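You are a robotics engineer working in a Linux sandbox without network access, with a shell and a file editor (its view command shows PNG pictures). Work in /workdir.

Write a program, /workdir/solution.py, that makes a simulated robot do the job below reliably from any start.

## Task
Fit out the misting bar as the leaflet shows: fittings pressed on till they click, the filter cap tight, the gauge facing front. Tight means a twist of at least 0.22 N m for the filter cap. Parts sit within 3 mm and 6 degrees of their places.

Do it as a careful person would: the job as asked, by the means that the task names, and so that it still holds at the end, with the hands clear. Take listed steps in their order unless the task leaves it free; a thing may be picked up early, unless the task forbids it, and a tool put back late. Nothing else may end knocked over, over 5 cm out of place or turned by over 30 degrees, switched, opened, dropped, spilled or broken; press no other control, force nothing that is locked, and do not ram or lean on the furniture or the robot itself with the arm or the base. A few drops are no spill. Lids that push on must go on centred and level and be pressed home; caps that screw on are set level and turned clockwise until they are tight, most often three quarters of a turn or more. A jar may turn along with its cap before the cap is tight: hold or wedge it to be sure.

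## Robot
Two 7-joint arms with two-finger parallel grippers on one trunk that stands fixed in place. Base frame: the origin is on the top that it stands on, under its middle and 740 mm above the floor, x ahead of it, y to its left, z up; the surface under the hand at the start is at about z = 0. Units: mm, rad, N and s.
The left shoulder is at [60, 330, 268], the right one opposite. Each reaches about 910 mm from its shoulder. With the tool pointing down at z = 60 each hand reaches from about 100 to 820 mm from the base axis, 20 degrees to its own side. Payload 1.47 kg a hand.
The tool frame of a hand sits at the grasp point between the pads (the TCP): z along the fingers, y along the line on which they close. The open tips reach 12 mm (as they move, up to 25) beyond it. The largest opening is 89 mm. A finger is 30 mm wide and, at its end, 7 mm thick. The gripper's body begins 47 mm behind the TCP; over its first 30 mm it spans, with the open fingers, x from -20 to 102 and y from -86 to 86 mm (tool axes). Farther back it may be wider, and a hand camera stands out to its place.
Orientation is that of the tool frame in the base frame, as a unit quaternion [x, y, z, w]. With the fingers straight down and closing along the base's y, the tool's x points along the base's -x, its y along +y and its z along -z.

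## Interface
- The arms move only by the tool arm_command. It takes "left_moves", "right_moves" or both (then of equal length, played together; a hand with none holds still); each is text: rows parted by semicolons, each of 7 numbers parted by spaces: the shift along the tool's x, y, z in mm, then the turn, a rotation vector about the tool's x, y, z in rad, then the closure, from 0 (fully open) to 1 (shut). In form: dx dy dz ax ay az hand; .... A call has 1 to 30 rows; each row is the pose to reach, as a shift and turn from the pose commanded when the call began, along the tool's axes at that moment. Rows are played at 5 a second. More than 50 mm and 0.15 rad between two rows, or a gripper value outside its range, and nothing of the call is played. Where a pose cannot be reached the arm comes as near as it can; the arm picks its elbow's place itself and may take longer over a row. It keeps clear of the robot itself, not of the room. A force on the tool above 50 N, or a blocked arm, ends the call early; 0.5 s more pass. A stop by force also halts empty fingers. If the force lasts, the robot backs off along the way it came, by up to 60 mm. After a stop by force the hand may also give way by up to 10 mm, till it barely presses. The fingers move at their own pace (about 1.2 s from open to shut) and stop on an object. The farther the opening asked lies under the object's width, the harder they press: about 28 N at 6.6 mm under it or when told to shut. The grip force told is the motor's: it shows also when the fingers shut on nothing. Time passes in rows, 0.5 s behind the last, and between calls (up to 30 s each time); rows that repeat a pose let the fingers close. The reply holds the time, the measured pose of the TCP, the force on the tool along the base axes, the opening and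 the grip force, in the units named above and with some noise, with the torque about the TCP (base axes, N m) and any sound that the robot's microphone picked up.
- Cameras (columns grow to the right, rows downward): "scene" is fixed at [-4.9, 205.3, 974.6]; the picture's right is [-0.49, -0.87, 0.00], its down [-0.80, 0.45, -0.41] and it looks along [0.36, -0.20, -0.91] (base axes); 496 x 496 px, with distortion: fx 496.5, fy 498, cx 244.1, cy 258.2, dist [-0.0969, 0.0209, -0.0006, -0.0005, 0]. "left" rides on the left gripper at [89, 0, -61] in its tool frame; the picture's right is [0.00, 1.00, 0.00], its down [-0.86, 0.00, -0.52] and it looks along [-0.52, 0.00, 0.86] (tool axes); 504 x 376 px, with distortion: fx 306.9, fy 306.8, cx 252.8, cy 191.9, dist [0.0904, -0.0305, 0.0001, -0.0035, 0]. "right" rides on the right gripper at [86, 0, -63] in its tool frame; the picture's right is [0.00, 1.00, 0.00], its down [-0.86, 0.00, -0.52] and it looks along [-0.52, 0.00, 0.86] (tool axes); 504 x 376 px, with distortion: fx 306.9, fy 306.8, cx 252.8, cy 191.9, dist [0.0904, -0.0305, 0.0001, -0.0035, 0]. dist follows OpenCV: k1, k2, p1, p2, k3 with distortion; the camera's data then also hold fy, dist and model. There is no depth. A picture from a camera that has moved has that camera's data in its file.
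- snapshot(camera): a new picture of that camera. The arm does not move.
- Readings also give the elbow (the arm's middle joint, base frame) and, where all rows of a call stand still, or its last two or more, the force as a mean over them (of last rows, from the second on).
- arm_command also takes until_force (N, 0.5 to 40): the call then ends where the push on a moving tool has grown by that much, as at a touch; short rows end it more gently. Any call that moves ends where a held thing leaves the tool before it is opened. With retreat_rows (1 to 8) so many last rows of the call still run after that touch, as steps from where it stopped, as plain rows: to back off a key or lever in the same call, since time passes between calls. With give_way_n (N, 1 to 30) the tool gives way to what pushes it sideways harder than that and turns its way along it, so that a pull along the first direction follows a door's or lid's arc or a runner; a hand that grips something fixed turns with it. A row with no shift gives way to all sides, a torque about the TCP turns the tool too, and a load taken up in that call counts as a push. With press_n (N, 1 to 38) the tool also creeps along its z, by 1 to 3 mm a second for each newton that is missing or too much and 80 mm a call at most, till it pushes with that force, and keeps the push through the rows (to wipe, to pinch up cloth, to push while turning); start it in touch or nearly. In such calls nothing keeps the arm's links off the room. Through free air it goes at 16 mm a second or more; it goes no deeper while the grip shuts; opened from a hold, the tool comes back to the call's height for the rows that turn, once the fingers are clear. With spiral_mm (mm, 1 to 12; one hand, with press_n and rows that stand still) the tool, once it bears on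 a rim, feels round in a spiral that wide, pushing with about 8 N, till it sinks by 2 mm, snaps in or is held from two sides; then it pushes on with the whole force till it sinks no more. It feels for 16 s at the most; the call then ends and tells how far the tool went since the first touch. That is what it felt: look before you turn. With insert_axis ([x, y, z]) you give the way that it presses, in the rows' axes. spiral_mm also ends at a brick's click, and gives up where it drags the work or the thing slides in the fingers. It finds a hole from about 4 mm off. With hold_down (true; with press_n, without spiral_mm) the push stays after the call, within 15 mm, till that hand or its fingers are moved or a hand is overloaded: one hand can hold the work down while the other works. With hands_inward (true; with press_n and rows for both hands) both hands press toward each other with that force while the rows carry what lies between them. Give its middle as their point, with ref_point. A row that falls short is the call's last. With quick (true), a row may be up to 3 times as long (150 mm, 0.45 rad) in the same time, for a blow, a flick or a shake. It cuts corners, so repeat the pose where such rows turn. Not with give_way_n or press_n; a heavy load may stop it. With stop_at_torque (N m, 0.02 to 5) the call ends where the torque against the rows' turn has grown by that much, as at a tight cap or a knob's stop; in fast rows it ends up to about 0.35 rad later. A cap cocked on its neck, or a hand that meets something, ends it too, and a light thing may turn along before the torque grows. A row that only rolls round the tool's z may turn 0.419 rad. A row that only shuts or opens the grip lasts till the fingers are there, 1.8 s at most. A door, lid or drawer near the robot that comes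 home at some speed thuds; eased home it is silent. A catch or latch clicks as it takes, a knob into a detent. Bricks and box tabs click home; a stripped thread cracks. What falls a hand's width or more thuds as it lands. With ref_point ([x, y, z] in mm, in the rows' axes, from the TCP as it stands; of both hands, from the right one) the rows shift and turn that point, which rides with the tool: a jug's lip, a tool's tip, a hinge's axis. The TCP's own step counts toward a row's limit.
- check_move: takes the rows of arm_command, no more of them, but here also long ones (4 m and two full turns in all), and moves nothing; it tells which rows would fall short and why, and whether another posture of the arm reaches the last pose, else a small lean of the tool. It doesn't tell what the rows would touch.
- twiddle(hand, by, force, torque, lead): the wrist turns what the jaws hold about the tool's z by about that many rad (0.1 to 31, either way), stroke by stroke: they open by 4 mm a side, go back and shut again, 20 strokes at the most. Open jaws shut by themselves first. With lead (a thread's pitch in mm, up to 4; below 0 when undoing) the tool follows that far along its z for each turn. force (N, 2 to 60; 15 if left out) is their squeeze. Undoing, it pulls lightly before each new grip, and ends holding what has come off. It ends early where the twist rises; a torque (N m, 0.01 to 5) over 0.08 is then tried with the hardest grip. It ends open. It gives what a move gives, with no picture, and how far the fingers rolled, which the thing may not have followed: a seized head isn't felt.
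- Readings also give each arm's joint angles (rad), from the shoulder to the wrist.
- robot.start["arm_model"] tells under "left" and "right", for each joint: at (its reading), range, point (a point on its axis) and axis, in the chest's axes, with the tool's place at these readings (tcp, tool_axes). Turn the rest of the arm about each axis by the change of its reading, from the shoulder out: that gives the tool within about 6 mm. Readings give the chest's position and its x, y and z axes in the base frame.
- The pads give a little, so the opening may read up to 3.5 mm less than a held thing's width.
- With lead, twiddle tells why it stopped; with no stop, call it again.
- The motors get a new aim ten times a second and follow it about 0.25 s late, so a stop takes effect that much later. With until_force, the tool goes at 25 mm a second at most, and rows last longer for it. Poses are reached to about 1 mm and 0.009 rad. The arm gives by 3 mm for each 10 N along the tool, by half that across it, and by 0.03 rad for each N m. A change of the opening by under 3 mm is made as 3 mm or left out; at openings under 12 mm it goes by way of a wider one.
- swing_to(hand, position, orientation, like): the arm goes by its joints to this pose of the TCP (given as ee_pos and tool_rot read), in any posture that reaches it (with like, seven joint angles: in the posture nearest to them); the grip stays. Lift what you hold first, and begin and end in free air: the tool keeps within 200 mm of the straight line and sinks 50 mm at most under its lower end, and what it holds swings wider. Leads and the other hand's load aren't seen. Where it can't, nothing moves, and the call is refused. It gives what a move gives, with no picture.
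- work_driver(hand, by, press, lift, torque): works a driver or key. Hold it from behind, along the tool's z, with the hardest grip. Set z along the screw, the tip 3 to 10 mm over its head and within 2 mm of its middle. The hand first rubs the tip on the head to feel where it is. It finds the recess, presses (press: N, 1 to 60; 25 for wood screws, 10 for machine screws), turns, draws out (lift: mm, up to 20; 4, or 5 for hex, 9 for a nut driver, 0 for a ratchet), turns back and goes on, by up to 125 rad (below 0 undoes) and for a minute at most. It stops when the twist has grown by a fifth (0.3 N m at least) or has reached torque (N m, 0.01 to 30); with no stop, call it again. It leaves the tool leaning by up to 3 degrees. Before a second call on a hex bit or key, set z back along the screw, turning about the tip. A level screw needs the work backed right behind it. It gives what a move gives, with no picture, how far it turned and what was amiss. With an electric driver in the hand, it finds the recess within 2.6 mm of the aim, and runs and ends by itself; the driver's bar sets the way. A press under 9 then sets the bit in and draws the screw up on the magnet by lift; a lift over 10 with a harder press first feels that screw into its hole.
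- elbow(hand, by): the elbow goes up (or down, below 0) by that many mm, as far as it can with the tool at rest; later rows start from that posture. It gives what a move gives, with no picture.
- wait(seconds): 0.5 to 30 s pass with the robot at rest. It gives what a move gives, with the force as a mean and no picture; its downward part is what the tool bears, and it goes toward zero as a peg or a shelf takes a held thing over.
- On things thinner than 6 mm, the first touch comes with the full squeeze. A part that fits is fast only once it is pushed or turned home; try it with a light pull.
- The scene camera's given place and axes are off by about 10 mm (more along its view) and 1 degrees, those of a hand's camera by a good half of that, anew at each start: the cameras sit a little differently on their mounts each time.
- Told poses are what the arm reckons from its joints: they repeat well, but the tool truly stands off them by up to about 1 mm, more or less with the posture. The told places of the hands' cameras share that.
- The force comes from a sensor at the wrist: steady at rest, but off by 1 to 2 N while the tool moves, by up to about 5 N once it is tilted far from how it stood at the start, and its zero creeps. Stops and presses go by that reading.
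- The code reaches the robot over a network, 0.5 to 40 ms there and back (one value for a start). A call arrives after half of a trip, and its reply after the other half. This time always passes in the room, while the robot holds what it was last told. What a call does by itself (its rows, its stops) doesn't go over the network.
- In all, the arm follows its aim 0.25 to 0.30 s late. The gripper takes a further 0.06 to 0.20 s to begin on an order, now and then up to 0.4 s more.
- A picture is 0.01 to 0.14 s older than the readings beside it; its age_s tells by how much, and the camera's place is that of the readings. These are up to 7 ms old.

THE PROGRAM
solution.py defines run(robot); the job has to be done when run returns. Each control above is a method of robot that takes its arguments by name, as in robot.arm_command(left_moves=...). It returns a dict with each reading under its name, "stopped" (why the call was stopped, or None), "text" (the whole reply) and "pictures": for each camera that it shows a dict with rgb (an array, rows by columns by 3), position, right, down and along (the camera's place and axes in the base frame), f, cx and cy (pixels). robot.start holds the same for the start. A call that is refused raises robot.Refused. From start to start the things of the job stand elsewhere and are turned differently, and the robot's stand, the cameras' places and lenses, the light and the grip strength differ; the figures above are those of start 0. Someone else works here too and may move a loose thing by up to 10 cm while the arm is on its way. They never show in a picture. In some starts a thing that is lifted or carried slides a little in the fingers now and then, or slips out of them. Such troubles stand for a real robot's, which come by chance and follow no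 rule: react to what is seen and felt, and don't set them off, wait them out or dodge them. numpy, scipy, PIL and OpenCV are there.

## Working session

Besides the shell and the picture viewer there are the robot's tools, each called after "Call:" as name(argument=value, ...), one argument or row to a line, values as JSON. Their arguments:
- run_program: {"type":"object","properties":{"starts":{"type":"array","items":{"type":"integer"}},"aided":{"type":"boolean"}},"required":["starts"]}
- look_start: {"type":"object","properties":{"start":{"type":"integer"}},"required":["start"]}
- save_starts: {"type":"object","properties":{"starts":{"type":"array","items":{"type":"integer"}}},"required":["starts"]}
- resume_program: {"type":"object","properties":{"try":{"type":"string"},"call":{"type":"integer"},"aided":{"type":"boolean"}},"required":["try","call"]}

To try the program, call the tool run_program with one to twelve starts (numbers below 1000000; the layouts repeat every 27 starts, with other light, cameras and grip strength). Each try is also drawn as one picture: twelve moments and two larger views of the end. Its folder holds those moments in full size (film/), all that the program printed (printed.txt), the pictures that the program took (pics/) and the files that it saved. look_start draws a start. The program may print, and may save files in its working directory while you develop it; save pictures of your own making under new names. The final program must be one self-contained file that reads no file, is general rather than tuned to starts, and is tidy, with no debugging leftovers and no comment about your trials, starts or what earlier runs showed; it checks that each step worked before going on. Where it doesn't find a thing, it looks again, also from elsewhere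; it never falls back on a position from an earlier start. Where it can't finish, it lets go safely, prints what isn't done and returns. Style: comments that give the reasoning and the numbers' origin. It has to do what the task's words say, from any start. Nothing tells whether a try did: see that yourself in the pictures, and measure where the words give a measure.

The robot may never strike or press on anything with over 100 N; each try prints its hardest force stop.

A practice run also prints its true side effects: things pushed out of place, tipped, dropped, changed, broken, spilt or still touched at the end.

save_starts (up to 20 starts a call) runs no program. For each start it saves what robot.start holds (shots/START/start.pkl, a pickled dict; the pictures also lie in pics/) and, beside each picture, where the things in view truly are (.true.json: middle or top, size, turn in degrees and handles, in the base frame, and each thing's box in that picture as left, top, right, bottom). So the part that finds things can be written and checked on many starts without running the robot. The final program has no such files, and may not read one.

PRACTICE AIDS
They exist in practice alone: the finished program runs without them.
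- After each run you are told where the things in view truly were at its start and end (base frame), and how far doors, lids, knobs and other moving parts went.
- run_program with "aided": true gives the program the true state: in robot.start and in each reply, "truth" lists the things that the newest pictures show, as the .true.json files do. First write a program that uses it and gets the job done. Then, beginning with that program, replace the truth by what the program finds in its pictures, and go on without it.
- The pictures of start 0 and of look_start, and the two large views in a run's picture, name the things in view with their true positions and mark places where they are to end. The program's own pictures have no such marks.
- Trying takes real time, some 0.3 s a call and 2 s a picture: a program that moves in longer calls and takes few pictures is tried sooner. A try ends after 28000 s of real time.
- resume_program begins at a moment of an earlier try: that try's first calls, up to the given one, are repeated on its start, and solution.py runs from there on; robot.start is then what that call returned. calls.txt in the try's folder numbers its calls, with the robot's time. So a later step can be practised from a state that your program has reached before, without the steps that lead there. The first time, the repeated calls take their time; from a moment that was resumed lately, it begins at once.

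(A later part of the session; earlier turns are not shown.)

```bash
cd /workdir && cat src/d_space.py src/e_hand.py
```

```text
# --------------------------------------------------------------------------------------
# Keeping clear. A light thing is pushed away without any force stop, so every pose and
# path is checked against a model of the hand and of everything that was seen.
# --------------------------------------------------------------------------------------

WIDEST = 88.8
PAD_HALF, PAD_LENGTH = 15.0, 37.0


def tip_reach(gap):
    """How far the fingertips stand beyond the TCP: they swing on an arc (found by touch)."""
    return np.interp(gap, [0, 20, 40, 60, WIDEST], [25.2, 26.1, 25.2, 22.1, 13.1])


def fingertip(gap):
    """The middle of the inner edge of the fingertip on the tool's +y side."""
    gap = np.asarray(gap, float)
    return np.stack([0 * gap, gap / 2, tip_reach(gap)], -1)


# A finger's pad, its backing, its link and its knuckle, as (low, high) from that edge.
FINGER_BOXES = np.array([((-15.5, 0, -PAD_LENGTH), (15.5, 6.5, 0)), ((-8.5, 0, -41), (8.5, 13, -7)),
                         ((-15, 1, -53), (15, 32, -39)), ((-16, 1, -92), (16, 51, -51))])


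def finger_corners(gap):
    """The corners of both fingers' boxes in the tool frame: (..., box, corner, 3)."""
    one = np.array([box_corners(*box) for box in FINGER_BOXES]) + fingertip(gap)[..., None, None, :]
    return np.concatenate([one, one * [1, -1, 1]], -3)


# Palm, body, the block at its back, camera, camera stalk and wrist, each 3 mm over size.
BODY_BOXES = np.array([((-25, -55, -78), (34, 55, -42)), ((-40, -55, -153), (40, 55, -72)),
                       ((-61, -18, -121), (-30, 18, -75)), ((69, -16, -100), (113, 16, -59)),
                       ((33, -16, -128), (92, 16, -88)), ((-42, -53, -200), (42, 53, -150))], float)
BODY_CORNERS = np.vstack([box_corners(*box) for box in BODY_BOXES])
HAND_BOX = np.array([(-61, -96, -200), (113, 96, 27)], float)

WRIST = (0, 0, -247)  # where the last two joints' axes pass each other, in the tool frame

# The arms' own columns, with the berth that the robot keeps, and the mast between them:
# its foot, the plate on that, and its rod.
ROBOT_BALLS = np.array(rod((60, 330, -20), (60, 330, 290), 72) + rod((60, -330, -20), (60, -330, 290), 72) + rod((0, 0, 0), (0, 0, 45), 50)
                       + rod((0, 13, 95), (63, 13, 95), 15) + rod((0, -13, 95), (63, -13, 95), 15) + rod((0, 0, 100), (-150, 0, 700), 30))


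class Space:
    """The obstacles of the moment, in the base frame."""

    def __init__(self, things, balls=ROBOT_BALLS, floor=0.0):
        things = [t for t in things if t.pose is not None]
        self.floor = floor
        self.balls = np.vstack([np.reshape(balls, (-1, 4))] + [moved_balls(t.pose, t.shape.balls) for t in things])
        self.slabs = [(inverse(t.pose @ frame), low, high) for t in things for frame, low, high in t.shape.slabs]

    def from_flats(self, points):
        """Distance from points to the table and the slabs."""
        room = points[..., 2] - self.floor
        for into, low, high in self.slabs:
            room = np.minimum(room, box_distance(carry(into, points), low, high))
        return room

    def ground(self, points):
        """The height of the table, board, rack or plate under each point. Their outermost
        3 mm don't count, or a part that lies against one would seem to lie on it."""
        height = np.zeros(points.shape[:-1])
        for into, low, high in self.slabs:
            if into[2, 2] > 0.99 and high[2] <= RACK_TOP:
                flat = carry(into, points)[..., :2]
                height = np.maximum(height, high[2] * ((flat > low[:2] + 3) & (flat < high[:2] - 3)).all(-1))
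        return height

    def from_balls(self, balls):
        """The room between each set of balls (sets, balls, 4) and the obstacles' balls."""
        room, others = np.full(len(balls), np.inf), self.balls
        for k in range(balls.shape[1] if len(others) else 0):
            centres = balls[:, k, :3]
            square = dot(centres, centres)[:, None] - 2 * centres @ others[:, :3].T + dot(others[:, :3], others[:, :3])
            room = np.minimum(room, (np.sqrt(np.abs(square)) - others[:, 3]).min(-1) - balls[:, k, 3])
        return room

    def round_balls(self, balls):
        """The room left round each set of balls."""
        return np.minimum((self.from_flats(balls[..., :3]) - balls[..., 3]).min(-1), self.from_balls(balls))

    def round_points(self, points):
        return self.round_balls(np.insert(points, 3, 0, axis=1)[:, None])

    def covered(self, points):
        """Whether some obstacle stands on the table right under each point."""
        return self.from_balls(np.insert(points * [1, 1, 0] + 8 * UP, 3, 0, axis=1)[:, None]) < -1

    def under_hand(self, tools, gap):
        """The room between the hand, at each tool pose, and the table and the slabs."""
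        fingers = finger_corners(np.broadcast_to(gap, len(tools))).reshape(len(tools), 64, 3)
        return np.minimum(*(self.from_flats(carry(tools, corners)).min(-1) for corners in (fingers, BODY_CORNERS)))

    def beside_hand(self, tools, gap, enough=30.0):
        """The room between the hand and the obstacles' balls, counted up to `enough`."""
        room, places = np.full(len(tools), float(enough)), tools[:, :3, 3]
        extent = places.min(0, initial=np.inf), places.max(0, initial=-np.inf)
        balls = self.balls[box_distance(self.balls[:, :3], *extent) - self.balls[:, 3] < 215 + enough]  # the hand's length
        points = carry(inverse(tools), balls[:, :3])
        tool, ball = np.nonzero(box_distance(points, *HAND_BOX) - balls[:, 3] < enough)
        points = points[tool, ball]
        points[:, 1] = np.abs(points[:, 1])
        from_tip = points - fingertip(np.broadcast_to(gap, len(tools))[tool])
        gaps = [box_distance(points, *box) for box in BODY_BOXES] + [box_distance(from_tip, *box) for box in FINGER_BOXES]
        np.minimum.at(room, tool, np.min(gaps, 0) - balls[ball, 3])
        return room

    def round_hand(self, tools, gap):
        return np.minimum(self.under_hand(tools, gap), self.beside_hand(tools, gap))


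def moved_balls(frames, balls):
    centres = carry(frames, balls[:, :3])
    return np.concatenate([centres, np.broadcast_to(balls[:, 3:], centres.shape[:-1] + (1,))], -1)


class Chain:
    """An arm's kinematics, from the joint axes that the robot tells at the start."""

    def __init__(self, model, chest):
        self.at = np.array(model["at"])
        self.low, self.high = np.array(model["range"]).T
        self.points = carry(chest, model["point"] + [model["tcp"]])
        self.axes = unit(np.array(model["axis"]) @ chest[:3, :3].T)
        self.tool = chest[:3, :3] @ Rotation.from_matrix(np.transpose(model["tool_axes"])).as_matrix()
        self.shoulder = self.points[0]
        self.crosses = np.array([np.cross(np.eye(3), axis) for axis in self.axes])

    def forward(self, joints):
        """Tool poses, and the points and axes of the joints, for a stack of postures."""
        change = (joints - self.at)[..., None, None]
        turns = np.eye(3) + np.sin(change) * self.crosses + (1 - np.cos(change)) * (self.crosses @ self.crosses)
        axes, place = np.eye(3), np.tile(self.shoulder, (len(joints), 1))
        places, lines = [], []
        for j in range(7):
            axes = axes @ turns[:, j]
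            places.append(place)
            lines.append(axes @ self.axes[j])
            place = place + axes @ (self.points[j + 1] - self.points[j])
        return pose(place, axes @ self.tool), np.stack(places, 1), np.stack(lines, 1)

    def solve(self, tools, joints):
        """Damped Newton steps to the tool poses. The third joint keeps the elbow's swivel."""
        joints, error = joints.copy(), np.ones(len(joints))
        live = np.arange(len(joints))
        for _ in range(30):
            reached, places, lines = self.forward(joints[live])
            swing = Rotation.from_matrix(tools[live, :3, :3] @ np.swapaxes(reached[:, :3, :3], 1, 2)).as_rotvec()
            miss = np.hstack([(tools[live, :3, 3] - reached[:, :3, 3]) / 300, swing])  # 300 mm count as 1 rad
            error[live] = np.abs(miss).max(1)
            rates = np.concatenate([np.cross(lines, reached[:, None, :3, 3] - places) / 300, lines], 2)
            rates[:, 2] = 0
            step = (rates @ np.linalg.solve(np.swapaxes(rates, 1, 2) @ rates + 1e-3 * np.eye(6), miss[..., None]))[..., 0]
            joints[live] += step / np.maximum(1, 2 * np.abs(step).max(1, keepdims=True))
            live = live[error[live] > 3e-4]
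            if not len(live):
                break
        joints[:, ::2] = (joints[:, ::2] + np.pi) % (2 * np.pi) - np.pi
        return joints, error < 2e-3

    def strain(self, joints):
        """How awkward postures are: near a limit, folded, stretched or with a straight wrist."""
        spare, wrist = np.minimum(joints - self.low, self.high - joints), np.abs(joints[:, 5])
        cost = (0.6 * np.abs(joints[:, 2]) + 5 * np.maximum(0.45 - spare, 0).sum(1) + 1.0 * (joints[:, 5] < 0)
                + 5 * np.maximum(0.6 - wrist, 0) + 3 * np.maximum(np.abs(joints[:, 3] - 1.85) - 0.85, 0))
        return np.where((spare.min(1) < 0.08) | (wrist < 0.3) | (joints[:, 3] < 0.65), np.inf, cost)

    def link_balls(self, joints):
        """Balls round the elbow, the forearm and the wrist."""
        tools, places, _ = self.forward(joints)
        elbow, wrist, flange = places[:, 3], places[:, 5], places[:, 6]
        centres = [elbow + (wrist - elbow) * share for share in np.linspace(0, 1, 6)]
        centres += [flange, carry(tools, (0, 0, -200)), carry(tools, (0, 0, -250))]
        radii = np.broadcast_to([[75.], [70], [65], [65], [65], [65], [48], [48], [58]], (len(joints), 9, 1))
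        return np.concatenate([np.stack(centres, 1), radii], 2)

    def arm_balls(self, joints):
        """The whole arm as the other one has to avoid it. The shoulder's housing stands out to
        the inner side, and the upper arm rises from there."""
        _, places, lines = self.forward(joints[None])
        housing = self.shoulder + 78 * lines[0, 1] * self.axes[0, 2]
        knee = housing + 0.3 * (places[0, 2] - self.shoulder)
        return np.vstack([rod(housing, knee, 58), rod(knee, places[0, 2], 58), self.link_balls(joints[None])[0]])

    def postures(self, tools, space, rise=0.0):
        """For each tool pose the easiest posture, at the top of a straight rise, and its strain.
        Close to the shoulder the wrist may have to bend backward or be turned over."""
        joints, cost = self.postures_like(tools, space, rise, grid([0, -0.5, 0.5, -1, 1], [0], [1.3]))
        cramped = np.flatnonzero(np.isinf(cost) & (length((carry(tools, WRIST) - self.shoulder)[:, :2]) < 380))
        if len(cramped):
            joints[cramped], cost[cramped] = self.postures_like(tools[cramped], space, rise, grid([0, -0.7, 0.7, -1.5, 1.5], [0, -2, 2], [-0.8]))
        return joints, cost

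    def postures_like(self, tools, space, rise, seeds):
        """The same, starting from these swivels of the elbow and turns and bends of the wrist."""
        count = len(seeds[0])
        index, seed = grid(np.arange(len(tools)), np.arange(count))
        joints = np.zeros((len(index), 7))
        joints[:, [2, 4, 5]], joints[:, 3] = np.transpose(seeds)[seed], 1.9
        joints[:, 0] = self.axes[0, 2] * heading(carry(tools, WRIST)[index] - self.shoulder) - 0.6 * joints[:, 2]
        joints[:, 6] = step_of(inverse(self.forward(joints)[0]) @ tools[index])[:, 5] * self.roll_sense()
        cost = np.zeros(len(index))
        for height in sorted({0.0, rise}):
            live = np.flatnonzero(np.isfinite(cost))
            if not len(live):
                break
            solved, reached = self.solve(raised(tools[index[live]], height), joints[live])
            jumped = (np.abs(solved - joints[live]).max(1) > 1.2) | (solved[:, 5] * joints[live, 5] < 0)
            joints[live] = solved
            cost[live] = np.where(reached & ~(jumped & (height > 0)), np.maximum(cost[live], self.strain(solved)), np.inf)
            live = np.flatnonzero(np.isfinite(cost))
            room = space.round_balls(self.link_balls(joints[live]))
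            cost[live] += np.where(room > 3, np.maximum(25 - room, 0) / 30, np.inf)
        best = cost.reshape(-1, count).argmin(1) + np.arange(len(tools)) * count
        return joints[best], cost[best]

    def perch(self, joints, height):
        """The posture that a straight rise from the one given leads to, as far as it is easy."""
        tool = self.forward(joints[None])[0]
        for rise in np.linspace(0, height, 2 + int(max(height, 0) / 30))[1:] if height > 0 else ():
            solved, reached = self.solve(raised(tool, rise), joints[None])
            if not reached[0] or self.strain(solved)[0] > self.strain(joints[None])[0] + 1:
                break
            joints = solved[0]
        return joints

    def tool_at(self, joints):
        return self.forward(joints[None])[0][0]

    def roll_sense(self):
        return np.sign(self.axes[6] @ self.tool[:, 2])


# --------------------------------------------------------------------------------------
# Moving a hand.
# --------------------------------------------------------------------------------------


BERTH = 20.0  # the room that is kept on the way through free air


def told_camera(picture):
    axes = np.column_stack([picture["right"], picture["down"], picture["along"]])
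    return pose(picture["position"], Rotation.from_matrix(axes).as_matrix())


class Hand:
    """One arm with its gripper and camera. `link.reply` holds the newest readings."""

    def __init__(self, side, link):
        self.side, self.link, self.robot = side, link, link.robot
        start = link.reply
        chest = pose(start["chest position"], np.transpose(start["chest axes"]))
        self.chain = Chain(link.robot.start["arm_model"][side], chest)
        self.outward = np.sign(self.chain.shoulder[1])
        self.opening = WIDEST  # the opening that was last asked for
        self.part, self.grasp = None, None  # what it holds, and that part's pose in the tool frame
        self.taken, self.hold, self.origin = None, None, None  # what it last went for, how, and from where
        self.aim, self.mishaps = self.pose, []  # the pose it last made for, and those that failed
        self.mount = inverse(self.pose) @ told_camera(start["pictures"][side])
        self.correction = pose()  # from the camera's told place to its true one
        self.calibrated, self.casts = False, []

    def reading(self, name):
        return np.array(self.link.reply[f"{self.side}_{name}"], float)

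    @property
    def pose(self):
        return pose(self.reading("ee_pos"), Rotation.from_quat(self.reading("tool_rot")).as_matrix())

    @property
    def joints(self):
        return self.reading("joint angles")

    @property
    def gap(self):
        return float(self.reading("finger_gap"))

    @property
    def force(self):
        return self.reading("contact_force")

    @property
    def torque(self):
        """About the vertical."""
        return self.reading("wrist_torque")[2]

    @property
    def foot_height(self):
        """The height of the lowest point of what it holds."""
        return np.inf if self.part is None else carry(self.pose @ self.grasp, self.part.shape.corners)[:, 2].min()

    def order(self, control, **arguments):
        """Calls a control and returns why it stopped, unless what was held has gone."""
        stopped = self.link.call(control, **arguments)["stopped"]
        if self.part is not None and self.opening == 0 and self.gap < min(self.hold.width - 5, 8):
            part, self.part = self.part, None
            part.whereabouts = self.pose[:3, 3]
            raise Setback(f"the {part.name} slipped out")
        return stopped

    def play(self, steps, **options):
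        """Plays rows of shifts and turns along the tool's axes; returns why they stopped."""
        closure = np.clip(1 - self.opening / WIDEST, 0, 1)
        rows = ";".join(" ".join(f"{v:.4f}" for v in (*step, closure)) for step in steps)
        return self.order("arm_command", **{f"{self.side}_moves": rows}, **options)

    def rows_to(self, target, stride):
        step = step_of(inverse(self.pose) @ target)
        count = int(np.clip(np.ceil(max(length(step[:3]) / stride, length(step[3:]) / 0.12)), 1, 30))
        return np.outer(np.arange(1, count + 1) / count, step)

    def glide(self, target, stride=40.0):
        """A straight move through free air. Rows count from the commanded pose, so taking
        the step from the measured one also takes out the arm's standing error."""
        stopped = self.play(self.rows_to(target, stride))
        if stopped or length(self.pose[:3, 3] - target[:3, 3]) > 5:
            raise Setback(f"the {self.side} hand did not get there: {stopped or 'out of reach'}")

    def feel(self, target, force, stride=3.0):
        """A slow straight move that ends at a touch; returns whether there was one."""
        return bool(self.play(self.rows_to(target, stride), until_force=force))

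    def shift(self, by, rows=1, **options):
        """A step along the base axes from the commanded pose, for use under load."""
        step = np.r_[self.pose[:3, :3].T @ by, 0, 0, 0]
        return self.play(np.outer(np.arange(1, rows + 1) / rows, step), **options)

    def roll(self, by, sink=0.0, pace=0.12, **options):
        """Turns the hand about its own axis, by `pace` rad a row, while it advances along it."""
        rows = int(abs(by) / pace) + 1
        return self.play(np.outer(np.arange(1, rows + 1) / rows, [0, 0, sink, 0, 0, by]), **options)

    def swivel(self, by, pivot, **options):
        """Turns the hand about the vertical through a pivot."""
        rows = int(abs(by) / 0.12) + 1
        return self.play(np.outer(np.arange(1, rows + 1) / rows, np.r_[0, 0, 0, by * self.pose[2, :3]]),
                         ref_point=carry(inverse(self.pose), pivot).tolist(), **options)

    def grip(self, opening):
        if abs(opening - self.opening) > 0.5:
            self.opening = opening
            self.play(np.zeros((1, 6)))

    def lower(self, target, force=6.0):
        """A straight move toward things, slow enough to stop at one that was not seen."""
        if self.feel(target, force, 25.0) or length(self.pose[:3, 3] - target[:3, 3]) > 5:
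            raise Setback(f"something is in the {self.side} hand's way")

    def rise(self, height):
        """Straight up by that much, or as far as the arm goes with ease."""
        height = self.chain.tool_at(self.chain.perch(self.joints, height))[2, 3] - self.chain.tool_at(self.joints)[2, 3]
        if height > 5:
            self.glide(raised(self.pose, height))

    def relax(self, free):
        """Takes back the arm's push, given the force that it read in free air. The figures
        are the arm's give in mm per N, sideways and downward."""
        push = self.force - free
        if length(push) > 3:
            self.shift(push * [0.3, 0.3, 0.6])

    def room(self, tools, space):
        """The room round the hand and what it holds."""
        room = space.round_hand(tools, self.gap)
        return room if self.part is None else np.minimum(room, space.round_balls(moved_balls(tools @ self.grasp, self.part.shape.balls)))

    def clear_swing(self, start, stop, space):
        """Whether there is room on the way between two postures."""
        joints = np.linspace(start, stop, 3 + int(np.abs(stop - start).max() / 0.1))
        if self.part is not None and np.any((np.abs(joints[:, 5]) < 0.2) & (np.abs(np.cos(joints[:, 4])) < 0.6)):
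            return False  # with a load the robot does not pass this singular posture
        room = np.minimum(self.room(self.chain.forward(joints)[0], space), space.round_balls(self.chain.link_balls(joints)))
        # The ends are what they are; on the way no less room than there is accepted.
        return room.min() >= min(BERTH, room[0] - 2, room[-1] - 2)

    def legs(self, start, stop):
        """The stops that a swing needs, since the robot keeps within 200 mm of the straight
        line and sinks 50 mm at most. It can't stop with its wrist straight."""
        joints = np.linspace(start, stop, 21)
        places = self.chain.forward(joints)[0][:, :3, 3]
        line = places[-1] - places[0]
        share = np.clip((places - places[0]) @ line / max(line @ line, 1e-6), 0, 1)
        bent = [k for k in (10, 8, 12, 6, 14) if abs(joints[k, 5]) > 0.3]
        if not bent or (length(places - places[0] - np.outer(share, line)).max() < 160 and places[:, 2].min() > places[[0, -1], 2].min() - 35):
            return [stop]
        return self.legs(start, joints[bent[0]]) + self.legs(joints[bent[0]], stop)

    def tucked(self, joints):
        """A high, elbow-up posture, fingers down, that faces the same way as the one given."""
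        wrist = self.chain.forward(joints[None])[1][0, 5] - self.chain.shoulder
        return np.array([self.chain.axes[0, 2] * heading(wrist), -0.5, 0, 1.95, 0, np.pi - 1.45, joints[6]])

    def ways_round(self, goal, space):
        """Postures to go by: none, then ever higher ones, then chance ones near those."""
        first, last = self.tucked(self.joints), self.tucked(goal)
        between = (first + last) / 2
        # A wrist that is bent backward is first turned to where it can bend forward in its own plane.
        out, back = ([[np.r_[tucked[0], -0.2, 0, 2.3, 0, -0.45, tucked[6]]] * int(end[5] < 0) for tucked, end in ((first, self.joints), (last, goal))])
        plain = [[], [(2 * between + self.joints + goal) / 4], [between], [first], [last], [first, last]]
        yield from plain
        yield from ([*out, *way, *back] for way in plain if out or back)
        for _ in range(60):
            vias = [first, last] + RANDOM.uniform(0, 0.6, (2, 1)) * [self.joints - first, goal - last] + RANDOM.normal(0, 0.25, (2, 7))
            tools = self.chain.forward(vias)[0]
            if np.isfinite(self.chain.strain(vias)).all() and tools[:, 2, 3].min() > 200 and self.room(tools, space).min() > BERTH:
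                yield [*out, *vias, *back]

    def travel(self, goal, space):
        """Swings to a posture; returns whether there was a way that the robot accepts."""
        refusals = 0
        for way in self.ways_round(goal, space):
            stretches = list(zip([self.joints, *way], [*way, goal]))
            if refusals < 5 and all(self.clear_swing(*stretch, space) for stretch in stretches):
                try:
                    for stretch in stretches:
                        for joints in self.legs(*stretch):
                            self.swing(joints)
                    return True
                except self.robot.Refused:
                    refusals += 1
        return False

    def swing(self, joints):
        if np.abs(joints - self.joints).max() < 0.01:
            return
        tool = self.chain.tool_at(joints)
        stopped = self.order("swing_to", hand=self.side, position=tool[:3, 3].tolist(), like=joints.tolist(),
                             orientation=Rotation.from_matrix(tool[:3, :3]).as_quat().tolist())
        if stopped:
            raise Setback(f"the {self.side} hand's swing was stopped: {stopped}")

    def viewpoints(self, target, distance, space, dislike):
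        """The best postures from which the camera sees a point; `dislike` rates lines of sight."""
        tools = leaning_tools(circle(12), [0, 17 * DEG, 34 * DEG], circle(6))
        # The target is put 9 degrees off the picture's middle, on the side away from the fingers.
        sights = (tools @ self.mount)[:, :3, :3] @ unit([0, -0.16, 1])
        tools[:, :3, 3] = target - sights * distance - tools[:, :3, :3] @ self.mount[:3, 3]
        good = (self.room(tools, space) >= BERTH) & (sights[:, 2] < -0.6)
        joints, cost = self.chain.postures(tools[good], space)
        cost += 0.25 * np.abs(joints - self.joints).max(1) + 1.5 * angle(sights[good], -UP) ** 2 + dislike(sights[good])
        return [joints[k] for k in np.argsort(cost)[:5] if np.isfinite(cost[k])]

    def rest_posture(self):
        """Curled up and turned to the back, which leaves the other arm most room."""
        return np.array([self.chain.axes[0, 2] * self.outward * 155 * DEG, -0.1, 0, 1.85, 0, 2.1, self.joints[6]])

    def distrust(self, tools):
        """A cost for poses like those in which things went wrong before."""
        cost = np.zeros(len(tools))
        for failed in self.mishaps:
            change = step_of(inverse(failed) @ tools)
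            cost += 4 * np.exp(-(length(change[:, :3]) / 50) ** 2 - (length(change[:, 3:]) / (25 * DEG)) ** 2)
        return cost


class Link:
    """Passes calls to the robot and keeps the newest readings and sounds."""

    def __init__(self, robot):
        self.robot, self.reply, self.sounds = robot, robot.start, []

    def call(self, name, **arguments):
        self.reply = getattr(self.robot, name)(**arguments)
        if self.reply.get("heard"):
            self.sounds.append(str(self.reply["heard"]))
        return self.reply
```

```bash
cd /workdir && cat src/f_bench.py src/g_plan.py
```

```text
# --------------------------------------------------------------------------------------
# Knowing the table: the first survey, and keeping up with things that get moved.
# --------------------------------------------------------------------------------------

# Heights that the hands stay over while things are unaccounted for: the leaflet, the
# stand with its tallest riser and nozzle, and a riser in its rack.
OVER_LEAFLET, OVER_STAND, OVER_PARTS = 270.0, 195.0, 145.0
# How far a thing at rest may be from where it was seen: if it was left alone, and if nudged.
STAYED, NUDGED = np.array([2, 2, 1e-3, 1e-6, 1e-6, 0.3]), np.array([4, 4, 1e-3, 1e-6, 1e-6, 3])  # turns in mm at its far end
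# The least merit of a real find. Steel scores low, and white has many look-alikes.
ENOUGH_MERIT = {"gauge": 0.3, "screen": 0.3, "stopper": 0.5, "leaflet": 0.25}


def believable(thing, score):
    return score > ENOUGH_MERIT.get(thing.name, 0.38)


class Bench:
    """The two hands and all that is known of the table. One hand works at a time."""

    def __init__(self, robot):
        self.robot, self.link = robot, Link(robot)
        self.hands = [Hand(side, self.link) for side in ("left", "right")]
        self.hand = self.hands[1]  # the one at work
        self.stand, self.boards, self.leaflet, self.parts = make_things()
        self.clutter, self.floor = [], OVER_LEAFLET

    def things(self, *but):
        everything = (self.stand, self.leaflet, *self.boards, *self.clutter, *self.parts)
        return [thing for thing in everything if thing.pose is not None and thing not in but]

    def other(self, hand):
        return self.hands[hand is self.hands[0]]

    def space(self, hand, *but, parked=True):
        """What a hand has to keep clear of, with the other arm at rest or else where it is."""
        other = self.other(hand)
        joints = other.rest_posture() if parked else other.joints
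        return Space(self.things(*but), np.vstack([ROBOT_BALLS, other.chain.arm_balls(joints)]), self.floor)

    def park(self, hand):
        if np.abs(hand.rest_posture() - hand.joints).max() > 0.2:
            if not hand.travel(hand.rest_posture(), self.space(hand, parked=False)):
                raise Setback(f"the {hand.side} arm finds no way to its rest")

    def go(self, hand, joints):
        """Makes a hand the one at work and takes it to a posture; returns whether it got there."""
        self.park(self.other(hand))
        self.hand = hand
        return hand.travel(joints, self.space(hand))

    def snap(self):
        return View(self.robot.snapshot(camera=self.hand.side)["pictures"][self.hand.side], self.hand)

    def look(self, hand, target, distance, count=1, dislike=lambda sights: 0):
        """Up to `count` pictures of a point from different sides, from farther off if need be."""
        views, target = [], np.asarray(target, float)

        def rating(sights):
            alike = [np.maximum(0.7 - angle(sights, target - view.eye), 0) for view in views]
            return dislike(sights) + 5 * np.max(alike, 0, initial=0)

        for _ in range(count):
            postures = (joints for farther in (1, 1.2, 1.45) for joints in hand.viewpoints(target, distance * farther, self.space(hand), rating))
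            if any(self.go(hand, joints) for joints in postures):
                views.append(self.snap())
        return views

    def look_with_either(self, target, distance, count=1, **options):
        """The same by the hand at work, unless it cannot, or is empty and the other much nearer."""
        far = [length(hand.chain.shoulder - target) - 200 * (hand is self.hand) - 1000 * bool(hand.part) for hand in self.hands]
        for k in np.argsort(far):
            views = self.look(self.hands[k], target, distance, count, **options)
            if views:
                return views
        return []

    def spot(self, views, thing, place=None, radius=190):
        """Searches the pictures for a thing, near a place or all over; returns whether it is found."""
        area = () if place is None else (np.maximum(place[:2] - radius, (80, -800)), place[:2] + radius)
        thing.pose = None
        self.restack()
        frame, score = search(views, thing, self.things(), *area) if views else (None, 0)
        if believable(thing, score):
            thing.pose = frame
            self.restack()
        return thing.pose is not None

    def restack(self):
        """What is mounted goes with the stand."""
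        for part in self.parts:
            if part.mounted is not None:
                part.pose = None if self.stand.pose is None else self.stand.pose @ part.mounted

    def find(self, thing):
        """Looks for a thing where it should be, then round that place, then over the whole table."""
        if thing.pose is not None:
            thing.whereabouts, others = thing.middle, self.things(thing)
            views = self.look_with_either(thing.middle, 320 if thing.flat else 230, 2)
            frame, score = settle(views, thing, thing.pose, others)
            thing.pose = frame if believable(thing, score) and apart(thing, frame, thing.pose) < 8 else None
        self.restack()
        floor = self.floor
        places = [thing.whereabouts] * (thing.whereabouts is not None) + [np.array([300., y, 0]) for y in (150, -150, 420, -420)]
        try:
            for place in places:
                if thing.pose is None:
                    self.floor = max(floor, OVER_STAND if thing.flat else OVER_PARTS)
                    if self.spot(self.look_with_either(place * [1, 1, 0], 360, 3), thing, place, 230):
                        self.floor, place = floor, thing.middle
                        self.spot(self.look_with_either(place, 320 if thing.flat else 230, 3), thing, place, 190 if thing.flat else 60)
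        finally:
            self.floor = floor
        if thing.pose is None:
            raise Lost(f"the {thing.name} is nowhere to be seen")

    def still_there(self, views, thing, exactly=False):
        """Fits a thing anew where it was last seen. False if the pictures show that place without it.
        A small change is taken over only on request, for a passing glance may be 2 mm off."""
        others, reach = self.things(thing), length(thing.shape.corners - thing.shape.middle).max()
        fits = []
        for spread in (STAYED if thing.flat else NUDGED / 2, NUDGED):
            frame = fit(views, thing.shape, thing.pose, spread / [1, 1, 1, 1, 1, reach], others)
            fits.append((frame, *agreement(views, thing.shape, frame, others)))
        frame, share, shown = fits[int(fits[1][1] > fits[0][1] + 0.1)]
        if share > 0.24 and (exactly or apart(thing, frame, thing.pose) > 4):  # an empty place matches about 0.1 by chance
            thing.pose = frame
            self.restack()
        return share > 0.24 or shown < 0.5

    def check_surroundings(self, place, focus):
        """One picture from where the hand is, to see that the things near a place are still
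        there, and just where the one in focus is."""
        view = self.snap()
        loose = [part for part in self.parts if part.pose is not None and part.mounted is None]
        near = [thing for thing in [self.stand, *loose] if length(thing.middle - place) < (260 if thing.flat else 130)]
        moved = [thing for thing in near if not self.still_there([view], thing, thing is focus)]
        if moved:
            raise Moved(moved)
        return view

    def sight_stand(self, views):
        """The poses that single pictures give the stand, best first. Till the cameras are
        calibrated, pictures from different sides disagree too much to be used together."""
        found = sorted(((view, *search([view], self.stand, [])) for view in views), key=lambda f: -f[2])
        return [(view, frame) for view, frame, score in found if believable(self.stand, score)]

    def locate_stand(self, views):
        for y in (0, 250, -250, None):
            for _, self.stand.pose in self.sight_stand(views):
                return
            views = [] if y is None else self.look_with_either((300, y, 0), 460, 2)
        raise Lost("the stand is nowhere to be seen")

    def adjust_camera(self, hand):
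        """Calibrates a hand's camera on the stand; returns the pictures."""
        for _ in range(3):
            sightings = self.sight_stand(self.look(hand, self.stand.middle, 290, 5))
            views = [view for view, _ in sightings]
            if len(views) >= 3:
                reconcile(hand, sightings, self.stand)
                calibrate(hand, views, [self.stand])
                if all(agreement([view], self.stand.shape, self.stand.pose)[0] > 0.3 for view in views):
                    return views
            hand.correction = pose()
            self.locate_stand(views[-1:])
        raise Lost(f"the {hand.side} camera's pictures of the stand don't agree")

    def survey(self):
        """Finds the large things from high up, then each camera's true place, then the parts.
        Returns the parts that were not found."""
        for hand in self.hands:
            hand.rise(350 - hand.pose[2, 3])
        views = [view for hand in self.hands[::-1] for y in (480, 250, 0) for view in self.look(hand, (360, y * hand.outward, 0), 480)]
        self.locate_stand(views)
        if not self.spot(views, self.leaflet, np.array([560, self.stand.pose[1, 3]]), 300):
            self.leaflet.whereabouts = self.stand.middle + 280 * X
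            self.find(self.leaflet)
        for hand, board in zip(self.hands, self.boards):
            if not self.spot(views, board, self.stand.middle + 330 * hand.outward * Y, 200):
                self.find(board)
        self.clutter, self.floor = [find_clutter(views, self.things())], OVER_PARTS
        for hand, board in zip(self.hands, self.boards):
            own = self.adjust_camera(hand) + self.look(hand, board.middle, 380, 4)
            choose_rack(own[-4:], board)
            calibrate(hand, own, [self.stand, board])
            hand.calibrated = True
            views += own
        self.leaflet.pose = fit(views, self.leaflet.shape, self.leaflet.pose, FLAT * 2, (), (20, 12, 8, 5, 3))
        self.clutter = []
        self.clutter = [find_clutter(views, self.things())]
        missing = [part for part in self.parts if not self.spot(views, part)]
        self.floor = 0.0
        return missing


# --------------------------------------------------------------------------------------
# Planning holds. The hand always comes straight down and leaves straight up, but it may
# lean: a part that lies is taken by a corner of the pads with the hand leaning one way,
# and stands upright once the hand leans the other way.
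# --------------------------------------------------------------------------------------

Hold = namedtuple("Hold", "tool width narrow wide cost")  # the tool's pose in the part's frame; three openings
Way = namedtuple("Way", "cost hand hold frame joints opening")  # a hold on a part that is in the pose `frame`
HOVER = 70.0  # the straight way down that is planned for
MARGIN = 1.0  # the least room that is planned for round the fingers


def pad_contact(shape, tips):
    """For fingertips in each pose: the width that the pads meet, its middle along the closing
    line, the whole part's half width about that, the size of the contact and its place."""
    points = carry(inverse(tips), shape.points)
    x, y, z = np.moveaxis(points, -1, 0)
    # The hand may be over 1 mm off: what could be met sets the width, what surely is sets the size.
    between = (np.abs(x) < PAD_HALF + 1.5) & (z < 1.5)
    on_pad = (np.abs(x) < PAD_HALF - 1) & (z < -1) & (z > 1 - PAD_LENGTH)
    starts = np.flatnonzero(np.diff(shape.owner, prepend=-1))
    sides, sizes = [], []
    for out in (y, -y):
        sides.append(np.max(out, 1, where=between, initial=-99))
        crest = out > np.maximum.reduceat(out, starts, 1)[:, shape.owner] - 0.25
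        touched = on_pad & crest & (out > sides[-1][:, None] - 0.7)  # the pads give by about that
        extent = [np.max(v, 1, where=touched, initial=-99) - np.min(v, 1, where=touched, initial=99) for v in (x, z)]
        sizes.append(np.hypot(*np.maximum(extent, 0)))
    middle = (sides[0] - sides[1]) / 2
    place = touched @ shape.points / np.maximum(touched.sum(1), 1)[:, None]
    return sides[0] + sides[1], middle, np.abs(y - middle[:, None]).max(1), np.minimum(*sizes), place


def holds_on(part):
    """The sound holds on a part. The pads' leading corner reaches past its axis by some
    overlap at some station, or else the pads close on its two ends."""
    tall, overlaps = part.shape.corners[:, 2].max(), [4, 5.5, 7, 9, 11.5, 15]
    spacing = 1 + tall // 60
    roll, lean, overlap, station = grid(part.rolls, np.array([0, 15, 30, 37, 45, 60, 75, 90]) * DEG, overlaps, np.arange(3, tall + 25, spacing))
    corners = pose(np.outer(overlap, X) + np.outer(station, UP)) @ turn(Y, -lean)
    tips = turn(UP, roll) @ corners @ pose(-PAD_HALF * X) @ FINGERS_DOWN
    kinds = np.column_stack([roll, lean, overlap, station // (5 * spacing)])
    roll, overlap, aside = grid(part.rolls, overlaps, [0, -5, 5, -9, 9])
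    tips = np.concatenate([tips, turn(UP, roll) @ pose(np.outer(overlap, X) + np.outer(aside, Y), np.column_stack([Y, UP, X]))])
    kinds = np.vstack([kinds, np.column_stack([roll, roll - 9, overlap, aside])])
    width, middle, half, size, place = pad_contact(part.shape, tips)
    tools = tips @ pose(np.outer(middle, Y) - np.outer(tip_reach(width), UP))
    narrow, wide = 2 * half + 6, np.minimum(2 * half + 13, WIDEST)
    # A long contact keeps the part from swivelling; a short lever keeps its foot on aim.
    cost = 10 / np.maximum(size, 1) + 4 / kinds[:, 2] + length(place - part.shape.middle) / 80 + place[:, 2] / 150
    alone = Space([], np.insert(part.shape.points[::5], 3, 0, axis=1), -np.inf)
    good = np.flatnonzero((size > 3.9) & (narrow < WIDEST))
    good = good[np.argsort(cost[good])]
    good = good[np.unique(np.column_stack([kinds, width.round()])[good], axis=0, return_index=True)[1]]  # the best of each kind
    good = good[alone.beside_hand(tools[good], narrow[good]) > 2.9]
    return [Hold(tools[k] @ turn(UP, flip), width[k], narrow[k], wide[k], cost[k]) for k in good for flip in (0, np.pi)]


def pressing_holds(height):
    """Shut fingertips on a point of the axis: flat on it or, leaning, by the middle of an edge."""
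    tips = [pose()] + [turn(axis, side * lean * DEG) @ pose(side * edge) for lean in (10, 20, 30) for side in (1, -1)
                       for axis, edge in ((X, 6.5 * Y), (Y, -PAD_HALF * X))]
    return [Hold(pose(height * UP) @ tip @ FINGERS_DOWN @ pose(-tip_reach(0) * UP), 0, 0, 0, 4 * angle(tip[:3, 2], UP)) for tip in tips]


def lean_cost(tools):
    """A leaning hand is less exact, and sees little with its camera on the under side."""
    lean = angle(tools[..., :3, 2], -UP)
    return np.where(lean < 95 * DEG, 0.5 * (lean / (45 * DEG)) ** 2 + 0.3 * np.maximum(-tools[..., 2, 0], 0), np.inf)


def clear_ways(space, holds, frames, costs, margin=MARGIN):
    """Tries each hold on a part in each pose. Returns the pairs that leave room: their holds'
    and poses' numbers, the tool's poses, the openings to come with and the costs."""
    which, where = grid(range(len(holds)), range(len(frames)))
    tools, width, narrow, wide, _ = (np.array(column)[which] for column in zip(*holds))
    tools = frames[where] @ tools
    cost = np.broadcast_to(costs, len(frames))[where] + lean_cost(tools)
    live = np.flatnonzero(np.isfinite(cost))
    for gap in (width, narrow):
        live = live[space.under_hand(tools[live], gap[live]) > margin - 0.1]
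    for gap, height in ((narrow, 0), (width, 0), (narrow, 10), (narrow, 30), (narrow, HOVER)):
        room = space.beside_hand(raised(tools[live], height), gap[live], 10)
        cost[live] += 0.6 * (1 - room / 10) ** 2
        cost[live] += np.maximum(MARGIN - room, 0)
        live = live[room > margin]
    tools, narrow, wide = tools[live], narrow[live], wide[live]
    roomy = (space.under_hand(tools, wide) > 0.9) & (space.beside_hand(tools, wide, 10) > 3)
    return which[live], where[live], tools, np.where(roomy, wide, narrow), cost[live] + 0.3 * ~roomy


def best_ways(hand, space, holds, frames, costs=0.0, margin=MARGIN):
    """For each hold the best way to have it on a part in one of these poses, or None."""
    ways = [None] * len(holds)
    which, where, tools, opening, cost = clear_ways(space, holds, frames, costs, margin)
    joints, strain = hand.chain.postures(tools, space, HOVER)
    cost = cost + 0.6 * strain + hand.distrust(tools)
    for k in np.argsort(-cost):
        if np.isfinite(cost[k]):
            ways[which[k]] = Way(cost[k], hand, holds[which[k]], frames[where[k]], joints[k], opening[k])
    return ways


def cheapest(ways):
    return min(filter(None, ways), key=lambda way: way.cost, default=None)


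def best_move(bench, part, frame, goals, costs=0.0):
    """The best way to take a part that is in a pose, such that the same hold brings it to one
    of the goals."""
    starts = frame @ part.twins
    tools = np.array([hold.tool for hold in part.holds])
    spaces = {hand: bench.space(hand, part) for hand in bench.hands}
    # What a hold costs at the least lets the search stop early; fingertips under the table rule it out.
    placed = starts[:, None] @ tools
    tips = carry(placed, [(-PAD_HALF, 0, 25), (PAD_HALF, 0, 25)])
    least = np.where((tips[..., 2] - Space(bench.things()).ground(tips)).min(-1) > 0, lean_cost(placed), np.inf).min(0)
    least += [hold.cost for hold in part.holds] + lean_cost(goals[:, None] @ tools).min(0)
    order = [k for k in np.argsort(least) if np.isfinite(least[k])]
    best = None
    for first in range(0, len(order), 16):
        if best and best.cost < least[order[first]] + 1:
            break
        for hand in bench.hands:
            takes = list(filter(None, best_ways(hand, spaces[hand], [part.holds[k] for k in order[first:first + 16]], starts)))
            puts = best_ways(hand, spaces[hand], [take.hold for take in takes], goals, costs) if takes else []
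            extra = 0.15 * (hand is not bench.hand)  # changing hands takes time
            best = cheapest([best] + [take._replace(cost=take.cost + put.cost + take.hold.cost + extra) for take, put in zip(takes, puts) if put])
    return best


def resting_poses(bench, part, near):
    """Poses in which a part may be put down: on the three best level places, which are roomy,
    near a point and the stand, and well away from the robot's columns."""
    space = Space(bench.things(part))
    places = np.column_stack(grid(np.arange(200, 460, 15), np.arange(-500, 501, 15), [0.]))
    places[:, 2] = space.ground(places)
    room, elbow_room = space.from_balls(np.insert(places, 3, 0, axis=1)[:, None]), Space([], floor=-np.inf).round_points(places)
    rating = np.minimum(room, 80) + 0.4 * np.minimum(elbow_room, 210) - 0.04 * (length(places - near) + length(places - bench.stand.middle))
    rating[room < part.shape.middle[2] + 20] = -np.inf
    lying = turn(Y, 90 * DEG) @ turn(UP, 90 * DEG) @ pose(-part.shape.middle)
    for _ in range(3):
        if np.isfinite(rating.max()):
            place = places[rating.argmax()]
            rating[length(places - place) < 100] = -np.inf
            for frame in [pose()] * part.squat + list(turn(UP, circle(8)[[2, 6, 1, 7, 0, 3, 5, 4]]) @ lying):
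                yield pose(place - UP * carry(frame, part.shape.corners)[:, 2].min()) @ frame


def free_turns(hand, space, tools, joints, gap, pivot, by):
    """For a hand in each pose and posture, how much of a turn about the vertical through a
    pivot its surroundings and its joints allow. Near the last joint's limit the robot would
    contort its elbow, so 0.35 rad are kept spare there."""
    free, live, joints = np.zeros(len(tools)), np.arange(len(tools)), joints.copy()
    for turned in np.linspace(0, by, 2 + int(abs(by) / (6 * DEG))):
        poses = about(pivot, np.r_[0, 0, 0, UP * turned]) @ tools[live]
        joints[live], good = hand.chain.solve(poses, joints[live])
        good &= np.isfinite(hand.chain.strain(joints[live])) & (np.abs(joints[live, 6]) < hand.chain.high[6] - 0.35)
        good &= (space.round_hand(poses, gap[live]) > 2) & (space.round_balls(hand.chain.link_balls(joints[live])) > 3)
        live = live[good]
        free[live] = abs(turned)
        if not len(live):
            break
    return free
```

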